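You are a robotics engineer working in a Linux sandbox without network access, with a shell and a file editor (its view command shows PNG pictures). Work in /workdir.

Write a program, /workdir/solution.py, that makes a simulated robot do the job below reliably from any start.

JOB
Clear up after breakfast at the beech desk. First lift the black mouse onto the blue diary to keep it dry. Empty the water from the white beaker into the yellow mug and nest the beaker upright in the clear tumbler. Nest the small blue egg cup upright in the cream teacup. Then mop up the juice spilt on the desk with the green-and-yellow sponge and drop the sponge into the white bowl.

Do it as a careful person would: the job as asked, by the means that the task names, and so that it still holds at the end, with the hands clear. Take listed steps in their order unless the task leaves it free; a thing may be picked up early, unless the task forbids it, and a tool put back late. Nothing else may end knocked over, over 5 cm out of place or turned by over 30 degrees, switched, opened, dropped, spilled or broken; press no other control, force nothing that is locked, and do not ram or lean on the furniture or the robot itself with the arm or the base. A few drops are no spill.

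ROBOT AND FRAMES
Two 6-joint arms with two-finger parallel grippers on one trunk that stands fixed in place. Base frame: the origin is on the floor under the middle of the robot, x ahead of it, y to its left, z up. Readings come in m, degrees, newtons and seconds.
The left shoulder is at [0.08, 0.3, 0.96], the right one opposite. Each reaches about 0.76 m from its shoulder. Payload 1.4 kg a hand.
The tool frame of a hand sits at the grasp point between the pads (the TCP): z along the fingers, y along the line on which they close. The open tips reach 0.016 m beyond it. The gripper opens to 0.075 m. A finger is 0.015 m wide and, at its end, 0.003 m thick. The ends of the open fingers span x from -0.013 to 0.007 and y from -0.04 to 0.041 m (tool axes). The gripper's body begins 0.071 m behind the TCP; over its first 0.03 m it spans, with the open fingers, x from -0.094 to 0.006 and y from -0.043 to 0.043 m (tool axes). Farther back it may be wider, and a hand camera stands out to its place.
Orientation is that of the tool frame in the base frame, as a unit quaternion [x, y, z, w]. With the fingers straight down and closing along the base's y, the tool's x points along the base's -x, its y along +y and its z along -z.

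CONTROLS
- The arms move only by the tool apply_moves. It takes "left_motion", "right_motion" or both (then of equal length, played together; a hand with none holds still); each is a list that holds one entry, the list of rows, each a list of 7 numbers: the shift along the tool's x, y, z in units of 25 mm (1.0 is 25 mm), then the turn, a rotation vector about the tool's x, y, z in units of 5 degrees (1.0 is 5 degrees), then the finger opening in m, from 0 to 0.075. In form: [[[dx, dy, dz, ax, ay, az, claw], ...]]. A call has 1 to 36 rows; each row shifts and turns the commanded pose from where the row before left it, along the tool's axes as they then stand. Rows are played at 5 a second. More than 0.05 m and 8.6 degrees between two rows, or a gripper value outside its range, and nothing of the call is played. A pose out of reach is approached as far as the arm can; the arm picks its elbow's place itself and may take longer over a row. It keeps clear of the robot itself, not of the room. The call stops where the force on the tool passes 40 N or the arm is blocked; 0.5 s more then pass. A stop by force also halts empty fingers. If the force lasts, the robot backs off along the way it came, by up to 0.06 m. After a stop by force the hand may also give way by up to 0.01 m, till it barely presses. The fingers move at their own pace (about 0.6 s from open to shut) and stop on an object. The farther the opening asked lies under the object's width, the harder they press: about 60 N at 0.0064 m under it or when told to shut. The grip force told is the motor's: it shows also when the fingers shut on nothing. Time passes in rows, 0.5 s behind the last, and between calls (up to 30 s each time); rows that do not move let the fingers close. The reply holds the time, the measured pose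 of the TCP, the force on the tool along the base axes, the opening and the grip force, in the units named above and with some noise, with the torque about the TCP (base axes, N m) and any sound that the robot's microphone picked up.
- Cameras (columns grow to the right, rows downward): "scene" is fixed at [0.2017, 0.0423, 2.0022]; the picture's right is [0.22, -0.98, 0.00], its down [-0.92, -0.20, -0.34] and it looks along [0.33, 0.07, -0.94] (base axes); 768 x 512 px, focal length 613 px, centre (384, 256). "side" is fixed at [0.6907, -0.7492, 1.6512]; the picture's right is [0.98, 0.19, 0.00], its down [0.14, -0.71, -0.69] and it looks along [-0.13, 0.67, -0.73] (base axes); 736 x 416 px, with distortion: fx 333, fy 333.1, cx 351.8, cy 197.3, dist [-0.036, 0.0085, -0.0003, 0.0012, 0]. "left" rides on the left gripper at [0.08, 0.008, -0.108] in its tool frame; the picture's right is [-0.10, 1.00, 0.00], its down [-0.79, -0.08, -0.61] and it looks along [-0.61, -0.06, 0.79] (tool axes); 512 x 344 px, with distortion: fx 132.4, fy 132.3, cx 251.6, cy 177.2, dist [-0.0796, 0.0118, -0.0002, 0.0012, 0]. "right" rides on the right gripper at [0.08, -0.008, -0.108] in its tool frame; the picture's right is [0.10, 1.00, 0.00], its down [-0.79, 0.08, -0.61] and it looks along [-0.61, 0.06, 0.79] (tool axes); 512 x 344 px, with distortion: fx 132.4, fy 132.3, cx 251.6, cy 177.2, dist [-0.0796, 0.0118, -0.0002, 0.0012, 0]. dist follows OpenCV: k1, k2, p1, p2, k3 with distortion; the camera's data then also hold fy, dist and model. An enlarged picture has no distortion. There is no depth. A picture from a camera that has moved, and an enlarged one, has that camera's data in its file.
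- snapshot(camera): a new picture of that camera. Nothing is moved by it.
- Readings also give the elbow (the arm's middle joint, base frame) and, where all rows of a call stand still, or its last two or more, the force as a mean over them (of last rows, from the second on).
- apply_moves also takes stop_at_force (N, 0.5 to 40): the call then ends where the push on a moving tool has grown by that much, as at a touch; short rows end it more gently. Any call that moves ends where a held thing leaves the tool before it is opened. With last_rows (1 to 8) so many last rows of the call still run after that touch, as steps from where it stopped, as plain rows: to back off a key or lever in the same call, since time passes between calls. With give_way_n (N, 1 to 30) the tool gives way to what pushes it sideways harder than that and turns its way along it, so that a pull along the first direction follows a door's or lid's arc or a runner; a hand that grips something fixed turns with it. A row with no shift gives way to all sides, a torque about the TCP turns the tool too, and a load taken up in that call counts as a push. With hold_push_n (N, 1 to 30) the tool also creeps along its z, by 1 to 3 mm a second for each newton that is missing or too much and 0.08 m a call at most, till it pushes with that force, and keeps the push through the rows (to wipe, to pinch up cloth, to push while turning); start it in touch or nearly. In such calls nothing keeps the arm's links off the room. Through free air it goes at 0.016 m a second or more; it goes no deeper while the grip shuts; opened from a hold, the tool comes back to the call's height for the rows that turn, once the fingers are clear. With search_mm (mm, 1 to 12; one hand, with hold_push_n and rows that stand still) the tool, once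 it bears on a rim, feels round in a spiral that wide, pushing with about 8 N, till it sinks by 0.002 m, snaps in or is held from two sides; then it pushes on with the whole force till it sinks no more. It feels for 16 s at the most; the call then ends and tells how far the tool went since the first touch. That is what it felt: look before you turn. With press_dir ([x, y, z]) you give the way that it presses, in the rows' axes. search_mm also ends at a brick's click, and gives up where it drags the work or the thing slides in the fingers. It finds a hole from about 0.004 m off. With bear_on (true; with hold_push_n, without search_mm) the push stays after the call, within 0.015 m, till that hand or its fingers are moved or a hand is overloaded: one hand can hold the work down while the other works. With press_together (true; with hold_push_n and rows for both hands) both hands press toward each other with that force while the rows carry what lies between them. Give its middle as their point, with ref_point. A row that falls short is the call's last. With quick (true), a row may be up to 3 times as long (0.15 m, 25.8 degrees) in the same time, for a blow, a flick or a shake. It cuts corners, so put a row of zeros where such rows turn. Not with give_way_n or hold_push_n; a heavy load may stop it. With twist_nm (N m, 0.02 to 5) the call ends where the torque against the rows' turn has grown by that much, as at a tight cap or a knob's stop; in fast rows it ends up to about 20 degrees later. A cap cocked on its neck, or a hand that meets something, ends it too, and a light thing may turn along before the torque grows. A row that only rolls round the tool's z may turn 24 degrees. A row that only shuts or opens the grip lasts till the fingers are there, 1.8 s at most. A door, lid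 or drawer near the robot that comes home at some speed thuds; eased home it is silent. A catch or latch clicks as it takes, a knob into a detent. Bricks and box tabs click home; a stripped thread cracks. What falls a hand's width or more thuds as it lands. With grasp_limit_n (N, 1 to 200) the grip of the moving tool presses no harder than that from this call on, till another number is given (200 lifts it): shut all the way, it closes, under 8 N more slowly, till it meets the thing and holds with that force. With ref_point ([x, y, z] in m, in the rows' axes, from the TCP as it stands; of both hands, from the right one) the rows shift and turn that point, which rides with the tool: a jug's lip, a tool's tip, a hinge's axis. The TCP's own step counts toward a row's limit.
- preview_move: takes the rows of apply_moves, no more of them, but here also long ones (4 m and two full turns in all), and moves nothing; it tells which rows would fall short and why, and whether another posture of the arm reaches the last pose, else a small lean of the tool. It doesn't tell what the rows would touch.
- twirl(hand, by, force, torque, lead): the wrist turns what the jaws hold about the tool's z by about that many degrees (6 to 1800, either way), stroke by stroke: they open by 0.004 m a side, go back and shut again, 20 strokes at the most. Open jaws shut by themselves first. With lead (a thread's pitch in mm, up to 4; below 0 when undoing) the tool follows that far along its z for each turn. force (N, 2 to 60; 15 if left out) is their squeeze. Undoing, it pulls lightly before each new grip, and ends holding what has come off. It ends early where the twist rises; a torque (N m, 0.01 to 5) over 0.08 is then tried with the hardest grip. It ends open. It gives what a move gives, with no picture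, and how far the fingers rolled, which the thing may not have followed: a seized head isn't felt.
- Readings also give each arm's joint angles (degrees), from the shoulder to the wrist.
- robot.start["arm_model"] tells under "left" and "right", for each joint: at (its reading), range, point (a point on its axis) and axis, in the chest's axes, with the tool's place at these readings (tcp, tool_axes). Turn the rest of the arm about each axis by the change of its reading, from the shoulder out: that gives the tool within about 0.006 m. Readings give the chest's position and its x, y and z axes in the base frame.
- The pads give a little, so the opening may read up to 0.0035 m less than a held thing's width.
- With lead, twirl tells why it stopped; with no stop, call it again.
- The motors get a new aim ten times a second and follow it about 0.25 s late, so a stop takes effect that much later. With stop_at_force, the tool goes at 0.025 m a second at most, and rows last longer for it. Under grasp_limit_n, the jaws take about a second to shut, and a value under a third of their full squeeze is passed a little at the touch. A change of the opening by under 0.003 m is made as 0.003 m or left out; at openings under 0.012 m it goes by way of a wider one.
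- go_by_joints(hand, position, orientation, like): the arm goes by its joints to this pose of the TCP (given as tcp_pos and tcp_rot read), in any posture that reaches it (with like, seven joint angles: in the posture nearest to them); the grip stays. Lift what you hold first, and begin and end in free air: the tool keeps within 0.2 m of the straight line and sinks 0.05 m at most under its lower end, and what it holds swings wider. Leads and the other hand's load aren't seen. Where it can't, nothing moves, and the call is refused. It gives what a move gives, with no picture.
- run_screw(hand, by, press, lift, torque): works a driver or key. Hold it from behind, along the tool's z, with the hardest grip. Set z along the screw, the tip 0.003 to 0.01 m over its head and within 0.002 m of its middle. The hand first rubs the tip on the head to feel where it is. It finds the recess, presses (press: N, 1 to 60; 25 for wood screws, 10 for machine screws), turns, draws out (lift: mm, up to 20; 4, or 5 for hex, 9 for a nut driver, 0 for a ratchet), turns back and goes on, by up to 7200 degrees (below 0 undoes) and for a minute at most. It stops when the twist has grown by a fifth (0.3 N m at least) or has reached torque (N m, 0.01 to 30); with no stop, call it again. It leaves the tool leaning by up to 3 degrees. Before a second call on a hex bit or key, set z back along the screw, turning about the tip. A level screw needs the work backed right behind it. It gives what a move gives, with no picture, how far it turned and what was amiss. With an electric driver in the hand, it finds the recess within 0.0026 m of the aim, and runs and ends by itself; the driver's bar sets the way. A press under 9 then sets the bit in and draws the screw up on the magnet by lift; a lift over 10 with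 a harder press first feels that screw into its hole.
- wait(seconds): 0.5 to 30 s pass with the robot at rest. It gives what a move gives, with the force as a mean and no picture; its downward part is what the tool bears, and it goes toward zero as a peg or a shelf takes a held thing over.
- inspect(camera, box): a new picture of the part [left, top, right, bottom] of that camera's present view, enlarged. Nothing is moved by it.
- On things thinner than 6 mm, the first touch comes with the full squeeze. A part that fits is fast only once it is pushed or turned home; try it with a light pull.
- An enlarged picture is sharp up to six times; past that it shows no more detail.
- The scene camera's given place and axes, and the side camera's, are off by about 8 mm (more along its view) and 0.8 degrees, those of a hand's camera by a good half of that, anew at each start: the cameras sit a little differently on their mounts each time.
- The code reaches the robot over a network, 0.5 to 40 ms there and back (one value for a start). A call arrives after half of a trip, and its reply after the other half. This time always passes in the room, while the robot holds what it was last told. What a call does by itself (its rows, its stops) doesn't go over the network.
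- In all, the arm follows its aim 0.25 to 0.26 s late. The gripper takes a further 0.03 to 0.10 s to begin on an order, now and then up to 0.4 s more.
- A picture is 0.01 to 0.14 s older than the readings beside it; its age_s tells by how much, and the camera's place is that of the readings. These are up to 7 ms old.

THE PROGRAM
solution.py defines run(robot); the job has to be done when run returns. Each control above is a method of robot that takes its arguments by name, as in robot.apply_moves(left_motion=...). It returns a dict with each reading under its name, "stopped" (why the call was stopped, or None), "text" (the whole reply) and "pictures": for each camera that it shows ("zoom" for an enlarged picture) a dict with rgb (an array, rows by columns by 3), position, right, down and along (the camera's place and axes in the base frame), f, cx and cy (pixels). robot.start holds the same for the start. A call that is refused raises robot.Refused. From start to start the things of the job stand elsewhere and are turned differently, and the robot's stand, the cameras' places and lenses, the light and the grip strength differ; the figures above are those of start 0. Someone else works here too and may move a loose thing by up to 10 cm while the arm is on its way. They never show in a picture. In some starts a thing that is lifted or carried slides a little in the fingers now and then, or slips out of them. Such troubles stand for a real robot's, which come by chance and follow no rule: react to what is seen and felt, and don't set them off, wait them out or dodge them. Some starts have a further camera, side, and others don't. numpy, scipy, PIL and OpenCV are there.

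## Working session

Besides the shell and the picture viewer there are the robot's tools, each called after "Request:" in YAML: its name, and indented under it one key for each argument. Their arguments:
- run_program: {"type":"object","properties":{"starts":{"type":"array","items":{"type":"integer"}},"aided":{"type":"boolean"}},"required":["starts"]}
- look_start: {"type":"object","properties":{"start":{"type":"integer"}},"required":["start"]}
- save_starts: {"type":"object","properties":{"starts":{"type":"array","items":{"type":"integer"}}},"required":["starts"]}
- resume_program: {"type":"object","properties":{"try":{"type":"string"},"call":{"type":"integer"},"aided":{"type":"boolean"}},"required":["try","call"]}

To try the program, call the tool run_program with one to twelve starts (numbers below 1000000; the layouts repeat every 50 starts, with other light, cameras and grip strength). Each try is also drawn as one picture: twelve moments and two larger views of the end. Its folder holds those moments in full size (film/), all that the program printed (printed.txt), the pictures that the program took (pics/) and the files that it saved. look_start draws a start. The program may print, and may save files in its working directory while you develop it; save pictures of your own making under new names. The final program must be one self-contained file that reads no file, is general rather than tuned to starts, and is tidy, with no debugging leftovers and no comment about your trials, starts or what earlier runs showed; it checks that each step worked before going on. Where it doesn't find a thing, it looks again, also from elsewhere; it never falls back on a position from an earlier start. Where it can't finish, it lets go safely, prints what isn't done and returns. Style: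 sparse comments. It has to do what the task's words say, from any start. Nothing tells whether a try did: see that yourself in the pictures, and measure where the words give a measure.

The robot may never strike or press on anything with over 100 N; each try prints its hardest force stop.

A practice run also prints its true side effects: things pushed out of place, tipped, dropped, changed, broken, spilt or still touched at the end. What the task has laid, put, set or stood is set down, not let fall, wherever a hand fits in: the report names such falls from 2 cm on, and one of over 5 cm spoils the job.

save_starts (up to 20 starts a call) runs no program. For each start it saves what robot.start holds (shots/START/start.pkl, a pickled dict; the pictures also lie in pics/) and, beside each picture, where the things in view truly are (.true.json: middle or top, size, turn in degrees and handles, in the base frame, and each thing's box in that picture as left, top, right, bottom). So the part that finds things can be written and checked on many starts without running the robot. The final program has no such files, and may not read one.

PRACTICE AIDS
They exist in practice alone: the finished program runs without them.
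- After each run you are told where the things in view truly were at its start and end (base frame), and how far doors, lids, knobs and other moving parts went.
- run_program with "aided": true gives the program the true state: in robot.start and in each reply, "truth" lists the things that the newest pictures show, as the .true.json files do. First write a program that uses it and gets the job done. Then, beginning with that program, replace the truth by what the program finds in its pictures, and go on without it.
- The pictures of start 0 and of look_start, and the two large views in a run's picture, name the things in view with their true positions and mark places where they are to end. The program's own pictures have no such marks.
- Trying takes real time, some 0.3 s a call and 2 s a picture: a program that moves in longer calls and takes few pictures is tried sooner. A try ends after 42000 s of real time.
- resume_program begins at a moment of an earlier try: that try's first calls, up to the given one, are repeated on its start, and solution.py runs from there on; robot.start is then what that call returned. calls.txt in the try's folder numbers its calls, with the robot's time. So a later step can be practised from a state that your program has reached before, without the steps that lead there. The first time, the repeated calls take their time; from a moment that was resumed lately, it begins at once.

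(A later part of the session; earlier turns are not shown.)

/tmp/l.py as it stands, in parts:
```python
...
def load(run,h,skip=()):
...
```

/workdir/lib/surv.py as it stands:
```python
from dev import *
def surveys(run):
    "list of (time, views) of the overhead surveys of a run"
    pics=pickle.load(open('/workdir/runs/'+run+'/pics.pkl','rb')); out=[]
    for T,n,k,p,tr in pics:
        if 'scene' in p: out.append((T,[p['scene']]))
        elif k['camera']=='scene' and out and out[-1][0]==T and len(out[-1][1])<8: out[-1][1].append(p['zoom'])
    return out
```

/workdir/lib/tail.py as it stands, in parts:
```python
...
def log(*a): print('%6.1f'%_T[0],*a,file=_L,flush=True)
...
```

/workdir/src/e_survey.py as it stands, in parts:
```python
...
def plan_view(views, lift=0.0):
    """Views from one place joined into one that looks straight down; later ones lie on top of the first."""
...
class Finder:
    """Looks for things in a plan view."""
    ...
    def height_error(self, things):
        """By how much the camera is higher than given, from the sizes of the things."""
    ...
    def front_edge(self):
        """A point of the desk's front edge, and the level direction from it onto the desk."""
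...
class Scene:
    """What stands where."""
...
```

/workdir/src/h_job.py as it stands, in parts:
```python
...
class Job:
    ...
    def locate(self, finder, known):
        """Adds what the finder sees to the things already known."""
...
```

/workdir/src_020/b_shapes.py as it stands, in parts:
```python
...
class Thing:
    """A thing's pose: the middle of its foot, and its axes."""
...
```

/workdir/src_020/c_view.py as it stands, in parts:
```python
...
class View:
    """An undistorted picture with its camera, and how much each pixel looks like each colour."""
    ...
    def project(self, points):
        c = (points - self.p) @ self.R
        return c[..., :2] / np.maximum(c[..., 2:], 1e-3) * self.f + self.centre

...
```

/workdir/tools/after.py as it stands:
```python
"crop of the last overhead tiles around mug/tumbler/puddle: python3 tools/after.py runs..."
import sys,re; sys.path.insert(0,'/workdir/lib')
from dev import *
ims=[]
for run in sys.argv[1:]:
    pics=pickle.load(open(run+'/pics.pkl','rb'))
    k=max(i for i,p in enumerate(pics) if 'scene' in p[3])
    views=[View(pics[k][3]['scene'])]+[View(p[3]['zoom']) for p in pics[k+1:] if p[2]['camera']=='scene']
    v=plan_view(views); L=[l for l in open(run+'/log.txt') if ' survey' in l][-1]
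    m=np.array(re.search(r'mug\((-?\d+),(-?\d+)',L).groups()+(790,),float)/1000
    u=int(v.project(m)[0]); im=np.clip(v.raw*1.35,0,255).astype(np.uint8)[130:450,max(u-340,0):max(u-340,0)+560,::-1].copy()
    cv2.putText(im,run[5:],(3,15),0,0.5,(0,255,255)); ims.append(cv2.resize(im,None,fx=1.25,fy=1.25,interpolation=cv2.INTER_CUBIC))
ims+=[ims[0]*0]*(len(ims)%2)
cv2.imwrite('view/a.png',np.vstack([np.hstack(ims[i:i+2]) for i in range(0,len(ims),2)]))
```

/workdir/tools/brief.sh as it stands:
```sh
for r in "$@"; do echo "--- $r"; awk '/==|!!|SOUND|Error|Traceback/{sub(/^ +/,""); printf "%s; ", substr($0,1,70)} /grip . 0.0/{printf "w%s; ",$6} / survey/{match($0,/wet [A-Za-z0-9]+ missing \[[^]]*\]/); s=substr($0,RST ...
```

Request:
run_program:
  starts: [127,128,129,130,131,132,133,134]
  aided: true

```text
start 127: the program ran to its end; ended at 220 s after 180 calls; force stops 0; side effects: none; picture: runs/022_start127/film.png
truly, at the start (base frame, m): computer mouse middle [0.625, -0.232, 0.81], turned -96.0 degrees; diary middle [0.525, -0.387, 0.8], turned 2.0 degrees; tape water cup middle [0.641, 0.106, 0.835], turned -119.0 degrees; mug middle [0.507, 0.102, 0.837], turned -78.0 degrees; tumbler middle [0.618, 0.278, 0.836], turned -85.0 degrees; egg cup middle [0.514, -0.258, 0.821], turned -138.0 degrees; teacup middle [0.617, -0.069, 0.821], turned -82.0 degrees; sponge middle [0.688, 0.396, 0.806]; cereal bowl middle [0.611, 0.552, 0.824], turned 64.0 degrees; audio lead middle [0.726, -0.301, 0.792]; keyboard key y middle [0.768, 0.216, 0.817], slid to -0.0 (shut 0.0, open 0.002); keyboard space key middle [0.743, 0.132, 0.818], slid to -0.0 (shut 0.0, open 0.002); keyboard key x middle [0.768, 0.196, 0.817], slid to -0.0 (shut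 0.0, open 0.002); keyboard minus key middle [0.751, -0.133, 0.82], slid to -0.0 (shut 0.0, open 0.002); keyboard key c middle [0.768, 0.177, 0.818], slid to -0.0 (shut 0.0, open 0.002); keyboard key v middle [0.768, 0.157, 0.818], slid to -0.0 (shut 0.0, open 0.002)
truly, at the end (base frame, m): computer mouse middle [0.534, -0.389, 0.83], turned -83.0 degrees; diary middle [0.525, -0.387, 0.8], turned 8.0 degrees; tape water cup middle [0.622, 0.279, 0.847], turned -81.0 degrees; mug middle [0.507, 0.102, 0.837], turned -78.0 degrees; tumbler middle [0.618, 0.278, 0.836], turned -85.0 degrees; egg cup middle [0.615, -0.056, 0.828], turned -119.0 degrees; teacup middle [0.617, -0.068, 0.821], turned -82.0 degrees; sponge middle [0.613, 0.552, 0.831]; cereal bowl middle [0.611, 0.552, 0.824], turned 64.0 degrees
truly, parts that move: keyboard key y slides from 0 (shut) to 2 (open) mm: -0 at the start, -0 to -0 on the way, -0 at the end; keyboard space key slides from 0 (shut) to 2 (open) mm: -0 at the start, -0 to -0 on the way, -0 at the end; keyboard key x slides from 0 (shut) to 2 (open) mm: -0 at the start, -0 to -0 on the way, -0 at the end; keyboard minus key slides from 0 (shut) to 2 (open) mm: -0 at the start, -0 to -0 on the way, -0 at the end; keyboard key c slides from 0 (shut) to 2 (open) mm: -0 at the start, -0 to -0 on the way, -0 at the end; keyboard key v slides from 0 (shut) to 2 (open) mm: -0 at the start, -0 to -0 on the way, -0 at the end; keyboard plus key slides from 0 (shut) to 2 (open) mm: -0 at the start, -0 to -0 on the way, -0 at the end; keyboard right key slides from 0 (shut) to 2 (open) mm: -0 at the start, -0 to -0 on the way, -0 at the end
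All done.
sim 220 real 2257

start 128: the program ran to its end; ended at 252 s after 197 calls; force stops 0; side effects: none; picture: runs/022_start128/film.png
truly, at the start (base frame, m): computer mouse middle [0.632, -0.322, 0.81], turned -104.0 degrees; diary middle [0.525, -0.437, 0.8], turned 2.0 degrees; tape water cup middle [0.668, 0.14, 0.835], turned -96.0 degrees; mug middle [0.519, 0.022, 0.837], turned -28.0 degrees; tumbler middle [0.506, 0.198, 0.836], turned -143.0 degrees; egg cup middle [0.489, -0.288, 0.821], turned 162.0 degrees; teacup middle [0.622, -0.178, 0.821], turned -3.0 degrees; sponge middle [0.677, 0.283, 0.806]; cereal bowl middle [0.621, 0.506, 0.824], turned 178.0 degrees; audio lead middle [0.726, -0.351, 0.792]; keyboard minus key middle [0.751, -0.183, 0.82], slid to -0.0 (shut 0.0, open 0.002); keyboard plus key middle [0.751, -0.143, 0.82], slid to -0.0 (shut 0.0, open 0.002); keyboard key y middle [0.768, 0.166, 0.817], slid to -0.0 (shut 0.0, open 0.002); keyboard right key middle [0.779, -0.183, 0.82], slid to -0.0 (shut 0.0, open 0.002); keyboard key x middle [0.768, 0.146, 0.817], slid to -0.0 (shut 0.0, open 0.002); keyboard space key middle [0.743, 0.082, 0.818], slid to -0.0 (shut 0.0, open 0.002)
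truly, at the end (base frame, m): computer mouse middle [0.535, -0.437, 0.83], turned -91.0 degrees; diary middle [0.525, -0.437, 0.8], turned 5.0 degrees; tape water cup middle [0.509, 0.196, 0.847], turned -111.0 degrees; mug middle [0.519, 0.022, 0.837], turned -28.0 degrees; tumbler middle [0.506, 0.198, 0.836], turned -142.0 degrees; egg cup middle [0.611, -0.177, 0.828], turned 174.0 degrees; teacup middle [0.622, -0.178, 0.821], turned -3.0 degrees; sponge middle [0.622, 0.507, 0.83]; cereal bowl middle [0.621, 0.506, 0.824], turned 178.0 degrees
truly, parts that move: keyboard minus key slides from 0 (shut) to 2 (open) mm: -0 at the start, -0 to -0 on the way, -0 at the end; keyboard plus key slides from 0 (shut) to 2 (open) mm: -0 at the start, -0 to -0 on the way, -0 at the end; keyboard key y slides from 0 (shut) to 2 (open) mm: -0 at the start, -0 to -0 on the way, -0 at the end; keyboard right key slides from 0 (shut) to 2 (open) mm: -0 at the start, -0 to -0 on the way, -0 at the end; keyboard key x slides from 0 (shut) to 2 (open) mm: -0 at the start, -0 to -0 on the way, -0 at the end; keyboard space key slides from 0 (shut) to 2 (open) mm: -0 at the start, -0 to -0 on the way, -0 at the end; keyboard left key slides from 0 (shut) to 2 (open) mm: -0 at the start, -0 to -0 on the way, -0 at the end; keyboard down key slides from 0 (shut) to 2 (open) mm: -0 at the start, -0 to -0 on the way, -0 at the end
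All done.
sim 252 real 2584

start 129: the program ran to its end; ended at 245 s after 192 calls; force stops 0; side effects: none; picture: runs/022_start129/film.png
truly, at the start (base frame, m): computer mouse middle [0.628, -0.281, 0.81], turned -82.0 degrees; diary middle [0.525, -0.437, 0.8], turned 2.0 degrees; tape water cup middle [0.652, 0.096, 0.835], turned 22.0 degrees; mug middle [0.514, 0.07, 0.837], turned 177.0 degrees; tumbler middle [0.6, 0.204, 0.836], turned -112.0 degrees; egg cup middle [0.511, -0.249, 0.821], turned -44.0 degrees; teacup middle [0.646, -0.071, 0.821], turned 101.0 degrees; sponge middle [0.693, 0.346, 0.806]; cereal bowl middle [0.6, 0.578, 0.824], turned -77.0 degrees; audio lead middle [0.726, -0.351, 0.792]; keyboard minus key middle [0.751, -0.183, 0.82], slid to -0.0 (shut 0.0, open 0.002); keyboard plus key middle [0.751, -0.143, 0.82], slid to -0.0 (shut 0.0, open 0.002); keyboard key y middle [0.768, 0.166, 0.817], slid to -0.0 (shut 0.0, open 0.002); keyboard right key middle [0.779, -0.183, 0.82], slid to -0.0 (shut 0.0, open 0.002); keyboard key x middle [0.768, 0.146, 0.817], slid to -0.0 (shut 0.0, open 0.002); keyboard space key middle [0.743, 0.082, 0.818], slid to -0.0 (shut 0.0, open 0.002)
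truly, at the end (base frame, m): computer mouse middle [0.53, -0.44, 0.83], turned -90.0 degrees; diary middle [0.525, -0.437, 0.8], turned 8.0 degrees; tape water cup middle [0.556, 0.238, 0.847], turned 34.0 degrees; mug middle [0.514, 0.07, 0.837], turned 177.0 degrees; tumbler middle [0.553, 0.238, 0.836], turned -113.0 degrees; egg cup middle [0.648, -0.083, 0.828], turned -34.0 degrees; teacup middle [0.646, -0.071, 0.821], turned 101.0 degrees; sponge middle [0.601, 0.579, 0.83]; cereal bowl middle [0.6, 0.578, 0.824], turned -77.0 degrees
truly, parts that move: keyboard minus key slides from 0 (shut) to 2 (open) mm: -0 at the start, -0 to -0 on the way, -0 at the end; keyboard plus key slides from 0 (shut) to 2 (open) mm: -0 at the start, -0 to -0 on the way, -0 at the end; keyboard key y slides from 0 (shut) to 2 (open) mm: -0 at the start, -0 to -0 on the way, -0 at the end; keyboard right key slides from 0 (shut) to 2 (open) mm: -0 at the start, -0 to -0 on the way, -0 at the end; keyboard key x slides from 0 (shut) to 2 (open) mm: -0 at the start, -0 to -0 on the way, -0 at the end; keyboard space key slides from 0 (shut) to 2 (open) mm: -0 at the start, -0 to -0 on the way, -0 at the end; keyboard left key slides from 0 (shut) to 2 (open) mm: -0 at the start, -0 to -0 on the way, -0 at the end; keyboard down key slides from 0 (shut) to 2 (open) mm: -0 at the start, -0 to -0 on the way, -0 at the end
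All done.
sim 244 real 2457

start 130: the program ran to its end; ended at 289 s after 234 calls; force stops 0; side effects: none; picture: runs/022_start130/film.png
truly, at the start (base frame, m): computer mouse middle [0.644, -0.289, 0.81], turned 16.0 degrees; diary middle [0.525, -0.437, 0.8], turned 2.0 degrees; tape water cup middle [0.664, -0.021, 0.835], turned -160.0 degrees; mug middle [0.519, 0.071, 0.837], turned -42.0 degrees; tumbler middle [0.496, 0.199, 0.836], turned 12.0 degrees; egg cup middle [0.487, -0.275, 0.821], turned 16.0 degrees; teacup middle [0.51, -0.13, 0.821], turned -21.0 degrees; sponge middle [0.684, 0.281, 0.806]; cereal bowl middle [0.567, 0.511, 0.824], turned -30.0 degrees; audio lead middle [0.726, -0.351, 0.792]; keyboard minus key middle [0.751, -0.183, 0.82], slid to -0.0 (shut 0.0, open 0.002); keyboard plus key middle [0.751, -0.143, 0.82], slid to -0.0 (shut 0.0, open 0.002); keyboard key y middle [0.768, 0.166, 0.817], slid to -0.0 (shut 0.0, open 0.002); keyboard right key middle [0.779, -0.183, 0.82], slid to -0.0 (shut 0.0, open 0.002); keyboard key x middle [0.768, 0.146, 0.817], slid to -0.0 (shut 0.0, open 0.002); keyboard space key middle [0.743, 0.082, 0.818], slid to -0.0 (shut 0.0, open 0.002)
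truly, at the end (base frame, m): computer mouse middle [0.538, -0.438, 0.83], turned 91.0 degrees; diary middle [0.525, -0.437, 0.8], turned 6.0 degrees; tape water cup middle [0.499, 0.202, 0.847], turned -112.0 degrees; mug middle [0.519, 0.071, 0.837], turned -42.0 degrees; tumbler middle [0.496, 0.199, 0.836], turned 12.0 degrees; egg cup middle [0.499, -0.125, 0.828], turned 39.0 degrees; teacup middle [0.51, -0.13, 0.821], turned -21.0 degrees; sponge middle [0.569, 0.512, 0.831]; cereal bowl middle [0.567, 0.511, 0.824], turned -30.0 degrees
truly, parts that move: keyboard minus key slides from 0 (shut) to 2 (open) mm: -0 at the start, -0 to -0 on the way, -0 at the end; keyboard plus key slides from 0 (shut) to 2 (open) mm: -0 at the start, -0 to -0 on the way, -0 at the end; keyboard key y slides from 0 (shut) to 2 (open) mm: -0 at the start, -0 to -0 on the way, -0 at the end; keyboard right key slides from 0 (shut) to 2 (open) mm: -0 at the start, -0 to -0 on the way, -0 at the end; keyboard key x slides from 0 (shut) to 2 (open) mm: -0 at the start, -0 to -0 on the way, -0 at the end; keyboard space key slides from 0 (shut) to 2 (open) mm: -0 at the start, -0 to -0 on the way, -0 at the end; keyboard left key slides from 0 (shut) to 2 (open) mm: -0 at the start, -0 to -0 on the way, -0 at the end; keyboard down key slides from 0 (shut) to 2 (open) mm: -0 at the start, -0 to -0 on the way, -0 at the end
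All done.
sim 289 real 2899

start 131: the program ran to its end; ended at 274 s after 236 calls; force stops 0; side effects: none; picture: runs/022_start131/film.png
truly, at the start (base frame, m): computer mouse middle [0.684, -0.289, 0.81], turned 76.0 degrees; diary middle [0.575, -0.437, 0.8], turned 2.0 degrees; tape water cup middle [0.683, 0.144, 0.835], turned -6.0 degrees; mug middle [0.676, -0.009, 0.837], turned -106.0 degrees; tumbler middle [0.567, 0.127, 0.836], turned -62.0 degrees; egg cup middle [0.53, -0.278, 0.821], turned -89.0 degrees; teacup middle [0.656, -0.161, 0.821], turned -137.0 degrees; sponge middle [0.698, 0.268, 0.806]; cereal bowl middle [0.587, 0.565, 0.824], turned 173.0 degrees; audio lead middle [0.776, -0.351, 0.792]; keyboard minus key middle [0.801, -0.183, 0.82], slid to -0.0 (shut 0.0, open 0.002); keyboard plus key middle [0.801, -0.143, 0.82], slid to -0.0 (shut 0.0, open 0.002); keyboard key y middle [0.818, 0.166, 0.817], slid to -0.0 (shut 0.0, open 0.002)
truly, at the end (base frame, m): computer mouse middle [0.596, -0.437, 0.83], turned 84.0 degrees; diary middle [0.575, -0.437, 0.8], turned 5.0 degrees; tape water cup middle [0.571, 0.126, 0.847], turned 35.0 degrees; mug middle [0.676, -0.009, 0.837], turned -106.0 degrees; tumbler middle [0.567, 0.127, 0.836], turned -62.0 degrees; egg cup middle [0.665, -0.152, 0.828], turned -82.0 degrees; teacup middle [0.656, -0.161, 0.821], turned -137.0 degrees; sponge middle [0.587, 0.564, 0.83]; cereal bowl middle [0.587, 0.565, 0.824], turned 173.0 degrees
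truly, parts that move: keyboard minus key slides from 0 (shut) to 2 (open) mm: -0 at the start, -0 to -0 on the way, -0 at the end; keyboard plus key slides from 0 (shut) to 2 (open) mm: -0 at the start, -0 to -0 on the way, -0 at the end; keyboard key y slides from 0 (shut) to 2 (open) mm: -0 at the start, -0 to -0 on the way, -0 at the end; keyboard key x slides from 0 (shut) to 2 (open) mm: -0 at the start, -0 to -0 on the way, -0 at the end; keyboard key c slides from 0 (shut) to 2 (open) mm: -0 at the start, -0 to -0 on the way, -0 at the end; keyboard space key slides from 0 (shut) to 2 (open) mm: -0 at the start, -0 to -0 on the way, -0 at the end; keyboard key a slides from 0 (shut) to 2 (open) mm: -0 at the start, -0 to -0 on the way, -0 at the end; keyboard key s slides from 0 (shut) to 2 (open) mm: -0 at the start, -0 to -0 on the way, -0 at the end
All done.
sim 274 real 2709

start 132: the program ran to its end; ended at 272 s after 222 calls; force stops 0; side effects: none; picture: runs/022_start132/film.png
truly, at the start (base frame, m): computer mouse middle [0.604, -0.251, 0.81], turned -89.0 degrees; diary middle [0.525, -0.387, 0.8], turned 2.0 degrees; tape water cup middle [0.591, 0.156, 0.835], turned 123.0 degrees; mug middle [0.57, 0.043, 0.837], turned -162.0 degrees; tumbler middle [0.63, 0.263, 0.836], turned 93.0 degrees; egg cup middle [0.485, -0.219, 0.821], turned 87.0 degrees; teacup middle [0.601, -0.13, 0.821], turned 61.0 degrees; sponge middle [0.699, 0.434, 0.806]; cereal bowl middle [0.555, 0.52, 0.824], turned -92.0 degrees; audio lead middle [0.726, -0.301, 0.792]; keyboard key y middle [0.768, 0.216, 0.817], slid to -0.0 (shut 0.0, open 0.002); keyboard space key middle [0.743, 0.132, 0.818], slid to -0.0 (shut 0.0, open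 0.002); keyboard key x middle [0.768, 0.196, 0.817], slid to -0.0 (shut 0.0, open 0.002); keyboard minus key middle [0.751, -0.133, 0.82], slid to -0.0 (shut 0.0, open 0.002); keyboard key c middle [0.768, 0.177, 0.818], slid to -0.0 (shut 0.0, open 0.002); keyboard key v middle [0.768, 0.157, 0.818], slid to -0.0 (shut 0.0, open 0.002)
truly, at the end (base frame, m): computer mouse middle [0.535, -0.388, 0.83], turned -84.0 degrees; diary middle [0.525, -0.387, 0.8], turned 5.0 degrees; tape water cup middle [0.63, 0.266, 0.847], turned 127.0 degrees; mug middle [0.57, 0.043, 0.837], turned -162.0 degrees; tumbler middle [0.63, 0.263, 0.836], turned 93.0 degrees; egg cup middle [0.595, -0.14, 0.828], turned 93.0 degrees; teacup middle [0.601, -0.129, 0.821], turned 61.0 degrees; sponge middle [0.555, 0.522, 0.83]; cereal bowl middle [0.555, 0.52, 0.824], turned -92.0 degrees
truly, parts that move: keyboard key y slides from 0 (shut) to 2 (open) mm: -0 at the start, -0 to -0 on the way, -0 at the end; keyboard space key slides from 0 (shut) to 2 (open) mm: -0 at the start, -0 to -0 on the way, -0 at the end; keyboard key x slides from 0 (shut) to 2 (open) mm: -0 at the start, -0 to -0 on the way, -0 at the end; keyboard minus key slides from 0 (shut) to 2 (open) mm: -0 at the start, -0 to -0 on the way, -0 at the end; keyboard key c slides from 0 (shut) to 2 (open) mm: -0 at the start, -0 to -0 on the way, -0 at the end; keyboard key v slides from 0 (shut) to 2 (open) mm: -0 at the start, -0 to -0 on the way, -0 at the end; keyboard plus key slides from 0 (shut) to 2 (open) mm: -0 at the start, -0 to -0 on the way, -0 at the end; keyboard right key slides from 0 (shut) to 2 (open) mm: -0 at the start, -0 to -0 on the way, -0 at the end
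All done.
sim 271 real 2687

start 133: the program ran to its end; ended at 228 s after 192 calls; force stops 0; side effects: none; picture: runs/022_start133/film.png
truly, at the start (base frame, m): computer mouse middle [0.64, -0.31, 0.81], turned -90.0 degrees; diary middle [0.525, -0.437, 0.8], turned 2.0 degrees; tape water cup middle [0.621, 0.114, 0.835], turned 98.0 degrees; mug middle [0.51, -0.022, 0.837], turned -17.0 degrees; tumbler middle [0.519, 0.118, 0.836], turned -22.0 degrees; egg cup middle [0.483, -0.273, 0.821], turned -102.0 degrees; teacup middle [0.632, -0.192, 0.821], turned -77.0 degrees; sponge middle [0.686, 0.287, 0.806]; cereal bowl middle [0.601, 0.582, 0.824], turned 89.0 degrees; audio lead middle [0.726, -0.351, 0.792]; keyboard minus key middle [0.751, -0.183, 0.82], slid to -0.0 (shut 0.0, open 0.002); keyboard plus key middle [0.751, -0.143, 0.82], slid to -0.0 (shut 0.0, open 0.002); keyboard right key middle [0.779, -0.183, 0.82], slid to -0.0 (shut 0.0, open 0.002); keyboard key y middle [0.768, 0.166, 0.817], slid to -0.0 (shut 0.0, open 0.002); keyboard key x middle [0.768, 0.146, 0.817], slid to -0.0 (shut 0.0, open 0.002); keyboard left key middle [0.779, -0.143, 0.82], slid to -0.0 (shut 0.0, open 0.002)
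truly, at the end (base frame, m): computer mouse middle [0.535, -0.438, 0.83], turned -90.0 degrees; diary middle [0.525, -0.437, 0.8], turned 5.0 degrees; tape water cup middle [0.521, 0.118, 0.847], turned 108.0 degrees; mug middle [0.51, -0.022, 0.837], turned -17.0 degrees; tumbler middle [0.519, 0.118, 0.836], turned -22.0 degrees; egg cup middle [0.63, -0.18, 0.828], turned -91.0 degrees; teacup middle [0.632, -0.192, 0.821], turned -77.0 degrees; sponge middle [0.601, 0.581, 0.83]; cereal bowl middle [0.601, 0.582, 0.824], turned 89.0 degrees
truly, parts that move: keyboard minus key slides from 0 (shut) to 2 (open) mm: -0 at the start, -0 to -0 on the way, -0 at the end; keyboard plus key slides from 0 (shut) to 2 (open) mm: -0 at the start, -0 to -0 on the way, -0 at the end; keyboard right key slides from 0 (shut) to 2 (open) mm: -0 at the start, -0 to -0 on the way, -0 at the end; keyboard key y slides from 0 (shut) to 2 (open) mm: -0 at the start, -0 to -0 on the way, -0 at the end; keyboard key x slides from 0 (shut) to 2 (open) mm: -0 at the start, -0 to -0 on the way, -0 at the end; keyboard left key slides from 0 (shut) to 2 (open) mm: -0 at the start, -0 to -0 on the way, -0 at the end; keyboard down key slides from 0 (shut) to 2 (open) mm: -0 at the start, -0 to -0 on the way, -0 at the end; keyboard up key slides from 0 (shut) to 2 (open) mm: -0 at the start, -0 to -0 on the way, -0 at the end
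All done.
sim 228 real 2286

start 134: the program ran to its end; ended at 245 s after 169 calls; force stops 0; side effects: none; picture: runs/022_start134/film.png
truly, at the start (base frame, m): computer mouse middle [0.678, -0.324, 0.81], turned -89.0 degrees; diary middle [0.575, -0.437, 0.8], turned 2.0 degrees; tape water cup middle [0.715, 0.11, 0.835], turned 110.0 degrees; mug middle [0.579, -0.008, 0.837], turned 114.0 degrees; tumbler middle [0.596, 0.185, 0.836], turned 13.0 degrees; egg cup middle [0.674, -0.237, 0.821], turned -89.0 degrees; teacup middle [0.557, -0.166, 0.821], turned 7.0 degrees; sponge middle [0.709, 0.371, 0.806]; cereal bowl middle [0.646, 0.607, 0.824], turned 124.0 degrees; audio lead middle [0.776, -0.351, 0.792]; keyboard minus key middle [0.801, -0.183, 0.82], slid to -0.0 (shut 0.0, open 0.002); keyboard plus key middle [0.801, -0.143, 0.82], slid to -0.0 (shut 0.0, open 0.002); keyboard key y middle [0.818, 0.166, 0.817], slid to -0.0 (shut 0.0, open 0.002)
truly, at the end (base frame, m): computer mouse middle [0.585, -0.443, 0.83], turned -83.0 degrees; diary middle [0.575, -0.437, 0.8], turned 16.0 degrees; tape water cup middle [0.598, 0.185, 0.847], turned 90.0 degrees; mug middle [0.579, -0.008, 0.837], turned 114.0 degrees; tumbler middle [0.596, 0.185, 0.836], turned 13.0 degrees; egg cup middle [0.545, -0.167, 0.828], turned -78.0 degrees; teacup middle [0.557, -0.166, 0.821], turned 7.0 degrees; sponge middle [0.649, 0.608, 0.831]; cereal bowl middle [0.646, 0.607, 0.824], turned 124.0 degrees
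truly, parts that move: keyboard minus key slides from 0 (shut) to 2 (open) mm: -0 at the start, -0 to -0 on the way, -0 at the end; keyboard plus key slides from 0 (shut) to 2 (open) mm: -0 at the start, -0 to -0 on the way, -0 at the end; keyboard key y slides from 0 (shut) to 2 (open) mm: -0 at the start, -0 to -0 on the way, -0 at the end; keyboard key x slides from 0 (shut) to 2 (open) mm: -0 at the start, -0 to -0 on the way, -0 at the end; keyboard key c slides from 0 (shut) to 2 (open) mm: -0 at the start, -0 to -0 on the way, -0 at the end; keyboard space key slides from 0 (shut) to 2 (open) mm: -0 at the start, -0 to -0 on the way, -0 at the end; keyboard key a slides from 0 (shut) to 2 (open) mm: -0 at the start, -0 to -0 on the way, -0 at the end; keyboard key s slides from 0 (shut) to 2 (open) mm: -0 at the start, -0 to -0 on the way, -0 at the end
All done.
sim 245 real 2520
```

```bash
cd /workdir; export OMP_NUM_THREADS=1; bash tools/brief.sh runs/022_start* | grep -v "^\[s001\|grasp right egg cup; w.*put right teacup\|put left bowl" | cut -c1-230; grep " survey" runs/022_start134/log.txt | grep -o "dia([^)]*)" | tr '\n' ' '; python3 tools/after.py runs/022_start*; grep -B6 -A3 '!!' runs/022_start129/log.txt | cut -c1-200
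```

```text
--- runs/022_start127
23.2 grasp right mouse; w64.8; 36.4 put right diary; [s012 wet 835]
51.5 grasp left beaker; w61.9; 67.9 pour left ; 100.1 put left tumbler; [s025 wet 866]
150.1 grasp left sponge; w38.2; 167.3 mop left ; 167.3 wipe left ; 186.0 wipe left ; [s044 wet 0 missing ['sponge']]
--- runs/022_start128
24.0 grasp right mouse; w65.1; 37.3 put right diary; [s012 wet 885]
53.6 grasp left beaker; w62.5; 68.2 pour left ; 100.4 put left tumbler; [s025 wet 885]
153.0 nudge left sponge; [s041 wet 885]
177.8 grasp left sponge; w37.4; 194.8 mop left ; 194.8 wipe left ; 214.5 wipe left ; [s050 wet 0 missing ['sponge']]
--- runs/022_start129
23.9 grasp right mouse; w65.0; 36.9 put right diary; [s013 wet 839]
54.8 grasp left beaker; w63.2; 69.2 pour left ; 100.8 put left tumbler; 104.6 !! Trouble the tumbler is not where it was; [s024 wet 839 missing ['beaker']]
107.7 put left tumbler; [s028 wet 839]
157.9 grasp left sponge; w34.8; 175.8 mop left ; 175.8 wipe left ; 197.5 wipe left ; 209.3 wipe left ; [s048 wet 0 missing ['sponge']]
--- runs/022_start130
21.7 nudge right mouse; [s007 wet 828]
40.7 grasp right mouse; w64.8; 56.5 put right diary; [s016 wet 828]
71.9 grasp right beaker; w63.2; 89.0 pour right ; 120.5 put right tumbler; [s029 wet 828]
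167.7 nudge left sponge; [s043 wet 828]
192.6 grasp left sponge; w37.6; 209.1 mop left ; 209.1 wipe left ; 228.9 wipe left ; 240.0 wipe left ; [s053 wet 22 missing ['sponge']]
251.2 wipe left ; [s056 wet 0 missing ['sponge']]
--- runs/022_start131
23.1 nudge right mouse; [s007 wet 948]
43.4 grasp right mouse; w64.5; 59.4 put right diary; [s017 wet 966]
77.0 grasp left beaker; w62.9; 93.2 pour left ; 122.5 put left tumbler; [s031 wet 966]
173.1 nudge left sponge; [s045 wet 966]
197.8 grasp left sponge; w40.3; 217.9 mop left ; 217.9 wipe left ; 236.0 wipe left ; [s056 wet 0 missing ['sponge']]
--- runs/022_start132
23.4 grasp right mouse; w64.6; 36.4 put right diary; [s012 wet 837]
51.7 grasp left beaker; w63.1; 68.2 pour left ; 71.1 !! Trouble the left hand was stopped: stopped in row 6 (left hand; [s017 wet 869]
76.1 grasp left beaker; w62.7; 91.3 pour left ; 123.4 put left tumbler; [s030 wet 869]
175.1 nudge left sponge; [s044 wet 869]
199.1 grasp left sponge; w35.3; 216.7 mop left ; 216.7 wipe left ; 235.8 wipe left ; [s053 wet 0 missing ['sponge']]
--- runs/022_start133
23.4 grasp right mouse; w64.8; 36.8 put right diary; [s012 wet 212]
52.3 grasp left beaker; w61.9; 69.9 pour left ; 107.8 put left tumbler; [s026 wet 212]
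126.9 grasp right egg cup; 132.9 !! Trouble the egg cup is not where it was; [s029 wet 212]
168.1 grasp left sponge; w35.0; 187.6 mop left ; 187.6 wipe left ; [s048 wet 0 missing ['sponge']]
--- runs/022_start134
21.7 grasp right mouse; w64.2; 34.8 put right diary; [s013 wet 851]
52.8 grasp left beaker; w61.9; 70.1 pour left ; 101.9 put left tumbler; [s028 wet 851]
151.5 grasp left sponge; w32.7; 169.3 mop left ; 169.3 wipe left ; 188.4 wipe left ; [s047 wet 0 missing ['sponge']]
dia(597,-426,5) dia(597,-426,5) dia(597,-426,5) dia(597,-426,5) dia(597,-426,5) dia(597,-426,5) dia(597,-426,5)   80.7 look021 l d[-0.3 -0.1 -1. ] r[ 0.1  0.4 -0.1] f[ 0.  -0.8] held[-7.2  0.  85.9][-0.   0.2  0. ] w63.2 bea:1.00/62 mug:1.00/21 tea:0.90/32 spo:0.67/21 bow:0.84/37
  94.7   move l 6 [521.7  76.6 932.9] [ 86.6 -57.3 -42.4] err [2.9 0.2 6.7] 1.8 F [-1.4  0.2  0.7]
  96.7 look022 l d[ 0.7 -0.   3.1] r[-0.1 -0.3 -0.1] held[-7.9  0.2 87. ][ 0.  -0.4 -0. ] w62.6 bea:0.93/61 mug:0.79/16 egg:0.85/25 mou:0.79/26 dia:0.89/32
 100.8   move l 7 [492.3  -2.1 917. ] [25.1 55.2 -0.9] err [ 2.1 -0.6  6.7] 1.4 F [-4.6  6.1 -0.5]
 100.8 == put left tumbler
 104.6   move l 2 [ 550.8  223.  1010. ] [-5.9 55.2 -0.9] err [ 1.1 -1.   1.8] 0.5 F [-5.3  0.6 -1.7]
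 104.6 !! Trouble the tumbler is not where it was
 104.6 look023 l d[-0.2  0.7 -0.6] r[-0.1  0.1  0.2] f[0. 0.] held[-7.7 -0.  86.1][ 0.   0.6 -0. ] w62.6 bea:0.98/62 mug:0.99/48 spo:0.95/48 tea:0.89/27 tum:0.02/51
 107.7   move l 3 [350. 320. 970.] [ 0.  55.4 -1.1] err [ 1.1 -0.   2.1] 0.6 F [-0.4 -1.   3. ]
 107.7 survey024 ['mouse'] wet 839 missing ['beaker'] dia(518,-426,3) bow(600,593) tea(644,-72) mug(529,81) tum(551,251) egg(506,-238) mou(524,-429,0) spo(692,359,5)
```

View /workdir/view/a.png

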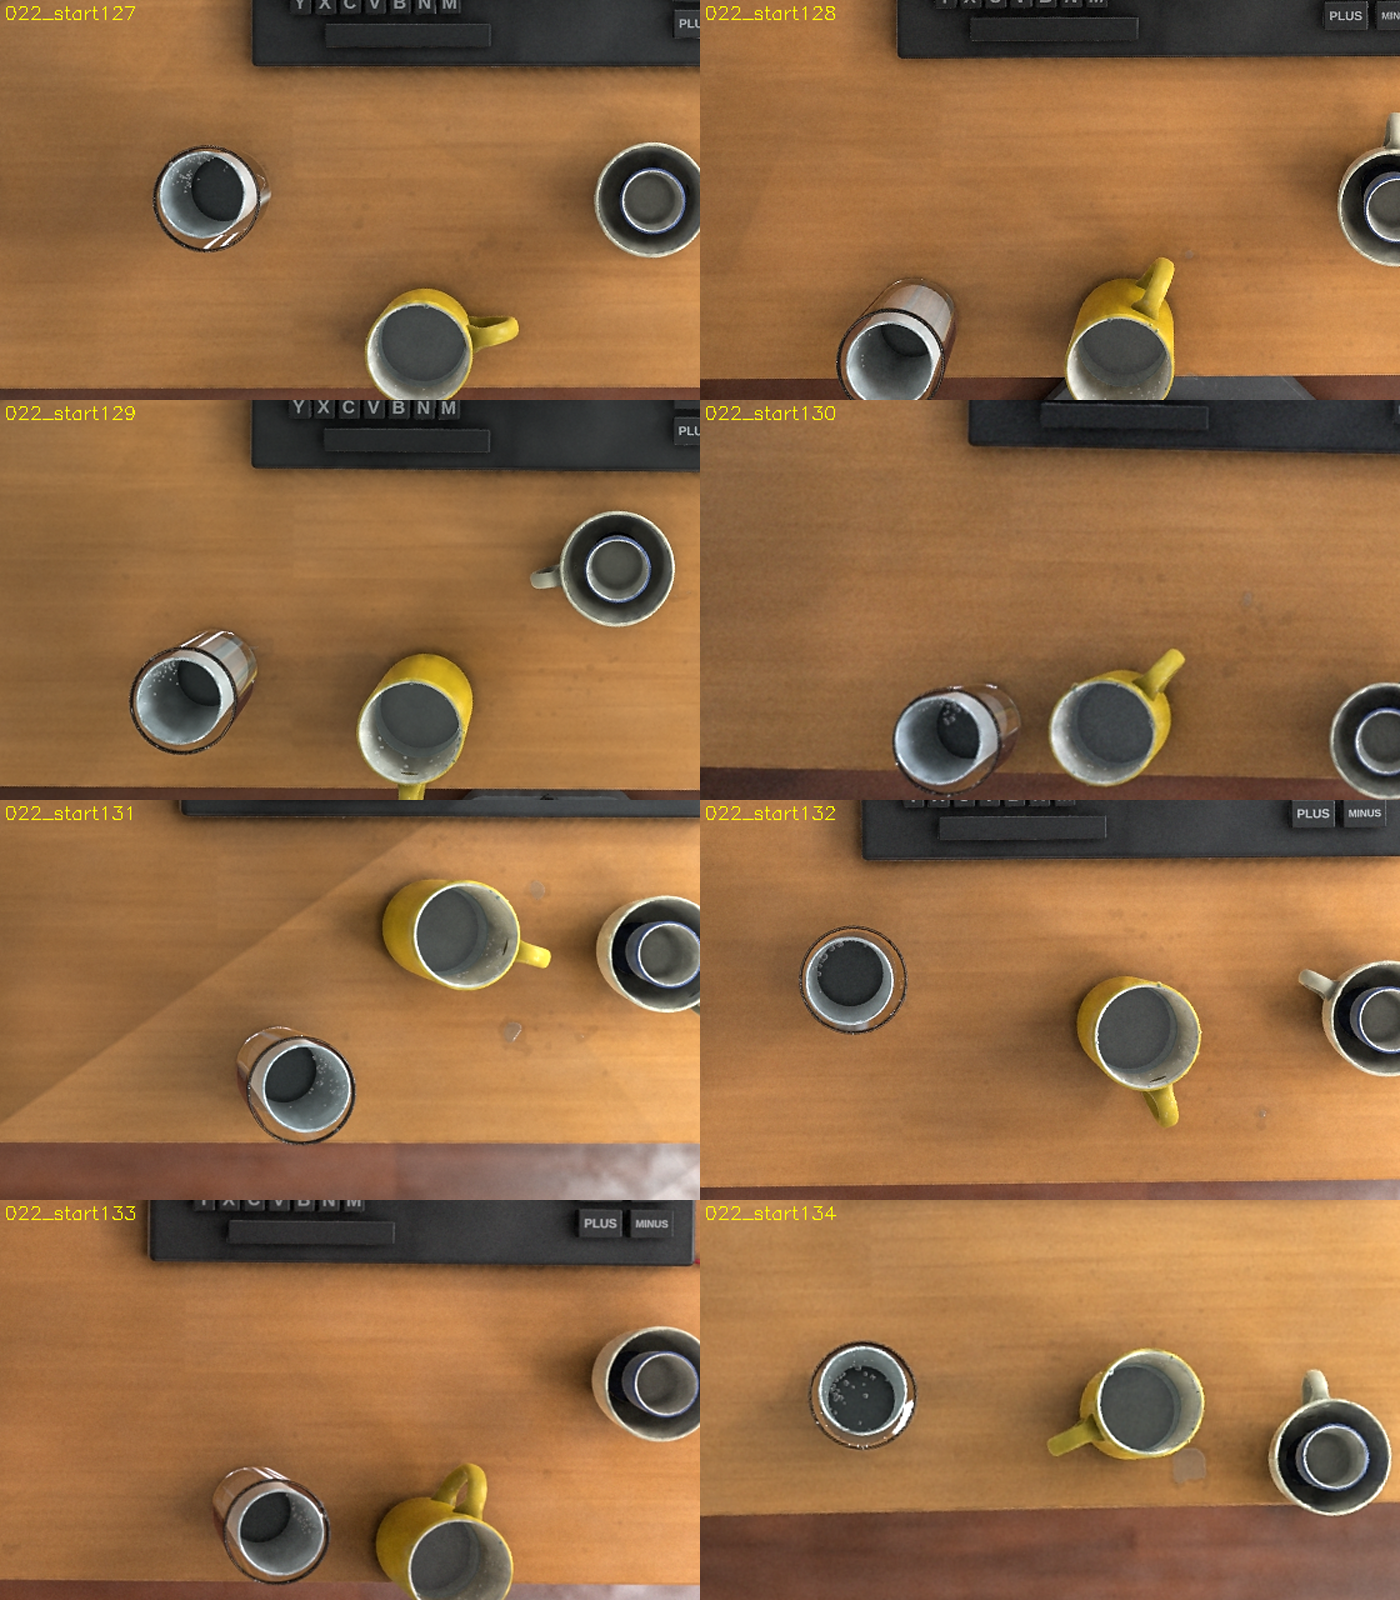

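```bash
cd /workdir; export OMP_NUM_THREADS=1; python3 - <<'E'
import sys; sys.path.insert(0,'/workdir/lib')
from surv import *
import glob
S=surveys('022_start133'); ims=[]
fs=sorted(glob.glob('runs/022_start133/survey*.jpg'))
for (T,P),f in [list(zip(S,fs))[i] for i in (0,-3,-2,-1)]:
    v=plan_view([View(p) for p in P]); u=v.project(np.array([.58,.27,.79])).astype(int); b=np.s_[u[1]-140:u[1]+140,u[0]-170:u[0]+170]
    ims.append(np.vstack([np.clip(v.raw[b][...,::-1]*1.3,0,255).astype(np.uint8),cv2.imread(f)[b]]))
cv2.imwrite('view/a.png',cv2.resize(np.hstack(ims),None,fx=1.15,fy=1.15))
E
grep -A12 "== mop" runs/022_start133/log.txt | cut -c1-200
```

```text
 187.6 == mop left 
 187.6 == wipe left 
 192.1   move l 2 [503.7 310.5 950. ] [-0.8 50.9 -0. ] err [ 0.1 -0.6  3.4] 0.3 F [4.9 0.5 0.8]
 192.1 look046 l d[ 1.9 -1.2  0.1] r[-0.4  0.3 -0.4] held[ 3.8 -0.5 33.2][ 0.  -0.1  0.2] w31.9 spo:0.68/56 spo:0.71/61 bea:0.67/75 bow:0.88/62 tum:0.66/90
 194.4   move l 1 [545.4 311.1 848.2] [-0.6 50.8 -0.2] err [-2.1 -0.5 -0.6] 0.6 F [-4.   0.3  1.2]
 194.4 look047 l d[ 0.3  0.6 -1. ] r[ 0.2  0.4 -0. ] held[ 3.7 -0.3 32.1][ 0.   0.7 -0.2] w31.9 spo:0.78/57 spo:0.80/57 bea:0.94/49 bow:0.84/51
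 196.7   move l 1 [545.3 311.3 814.1] [-0.7 51.5 -0. ] err [ 2.9 -0.5  5.4] 0.9 F [-0.5 -0.1  4. ]
 199.1   move l 1 [545.3 266.3 814.1] [-0.7 51.5 -0. ] err [4.5 6.  5.7] 1.7 F [-1.5  1.9  1.3]
 201.6   move l 1 [545.3 316.3 814.1] [-0.7 51.5 -0. ] err [ 5.4 -5.2  6.8] 1.7 F [ 1.  -2.3 -0.7]
 203.5   move l 1 [550.7 311.1 850.8] [-1.3 53.  -0.7] err [ 0.3 -2.3  0.9] 0.3 F [ 0.4  0.6 -1.8]
 206.9   move l 3 [330. 320. 970.] [ 0.  53.2 -0.7] err [2.1 1.4 5. ] 0.9 F [ 3.3 -1.3  0.8]
 206.9 survey048 ['beaker', 'egg cup', 'mouse'] wet 0 missing ['sponge'] dia(521,-441,3) bow(606,582) tea(628,-184) mug(494,-17) tum(520,119) bea(521,116) egg(628,-183) mou(534,-429,0)
 206.9 == put left bowl
```

View /workdir/view/a.png

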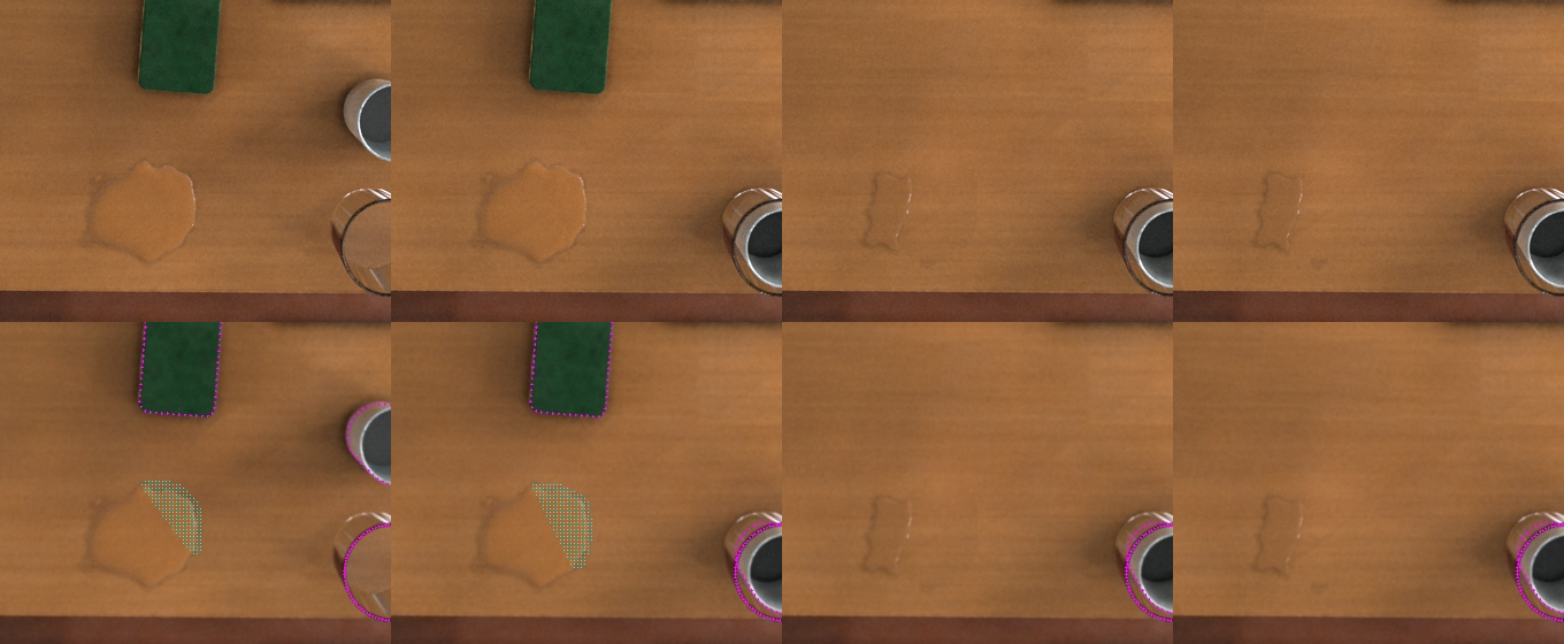

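```bash
cd /workdir; export OMP_NUM_THREADS=1
cat > tools/cache_surveys.py <<'E'
"stores plan views + things of each survey in /tmp/sv/RUN.pkl"
import sys,re,os; sys.path.insert(0,'/workdir/lib')
from surv import *
os.makedirs('/tmp/sv',exist_ok=True)
for run in sys.argv[1:]:
    run=run.rstrip('/').split('/')[-1]; out=[]; lift=None
    lines=open('/workdir/runs/'+run+'/log.txt').readlines()
    L={float(l.split()[0]):l for l in lines if ' survey' in l}; tm=min([float(l.split()[0]) for l in lines if '== mop' in l],default=1e9)
    job=Job.__new__(Job); job.scene=Scene(); job.hands=[]; edge=None; done=set()
    for T,P in surveys(run):
        if T not in L or T in done: continue
        done.add(T); views=[View(p) for p in P]
        if lift is None: f=Finder(plan_view(views)); lift=f.height_error(list(job.locate(f,{}).values()))
        f=Finder(plan_view(views,lift)); job.scene.hosts={}; job.scene.things=job.locate(f,{}); edge=edge or f.front_edge(); v=f.view
        out.append(dict(T=T,after=T>tm,pic=dict(rgb=v.raw.astype(np.float16),f=v.f,cx=v.centre[0]+.5,cy=v.centre[1]+.5,position=v.p,right=v.R[:,0],down=v.R[:,1],along=v.R[:,2]),hidden=v.hidden>.5,edge=edge,things=[(t.name,t.p,t.R,t.handle) for t in job.scene.things.values()]))
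    pickle.dump(out,open('/tmp/sv/'+run+'.pkl','wb'))
E
cat >> lib/surv.py <<'E'
def cached(run):
    out=pickle.load(open('/tmp/sv/'+run+'.pkl','rb'))
    for s in out:
        s['view']=View(s['pic']); s['view'].hidden=s['hidden'].astype(np.float32); th=[]
        for n,p,R,h in s['things']: t=Thing(n,p,R); t.handle=h; th.append(t)
        s['things']=th
    return out
E
ls runs | tr '\n' ' ' | fold -w 200 | head -12; df -h /tmp | tail -1; (python3 tools/cache_surveys.py runs/021_start* runs/022_start* > /tmp/m1.log 2>&1 &) ; time timeout 570 python3 tools/cache_surveys.py runs/020_start* runs/017_start* ; sleep 10; cat /tmp/m1.log; ls /tmp/sv | wc -l
```

```text
003_start0 004_start0 005_start0 005_start4 005_start7 006_start1 007_start1 007_start12 007_start17 007_start2 007_start23 007_start3 007_start6 007_start9 008_start12 008_start3 008_start9 009_start
3 009_start6 010_start3 011_start12 011_start3 011_start5 011_start9 012_start12 013_start12 013_start5 014_start109 014_start159 014_start59 014_start9 015_start1 015_start10 015_start17 015_start2 0
15_start23 015_start37 015_start4 015_start7 016_start1 016_start10 016_start11 016_start2 016_start23 016_start37 016_start39 016_start9 017_start1 017_start10 017_start17 017_start2 017_start23 017_
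start39 017_start4 017_start7 018_start1 018_start10 018_start17 018_start31 018_start39 018_start7 019_start23 019_start31 019_start39 019_start4 019_start7 019_start89 020_start0 020_start14 020_sta
rt15 020_start18 020_start22 020_start24 020_start26 020_start6 021_start58 021_start61 021_start63 021_start66 021_start69 021_start70 021_start71 021_start75 022_start127 022_start128 022_start129 0
22_start130 022_start131 022_start132 022_start133 022_start134 /dev/vda        252G  7.5G   74G  10% /
32
real	6m29.085s
user	6m20.767s
sys	0m3.982s
```

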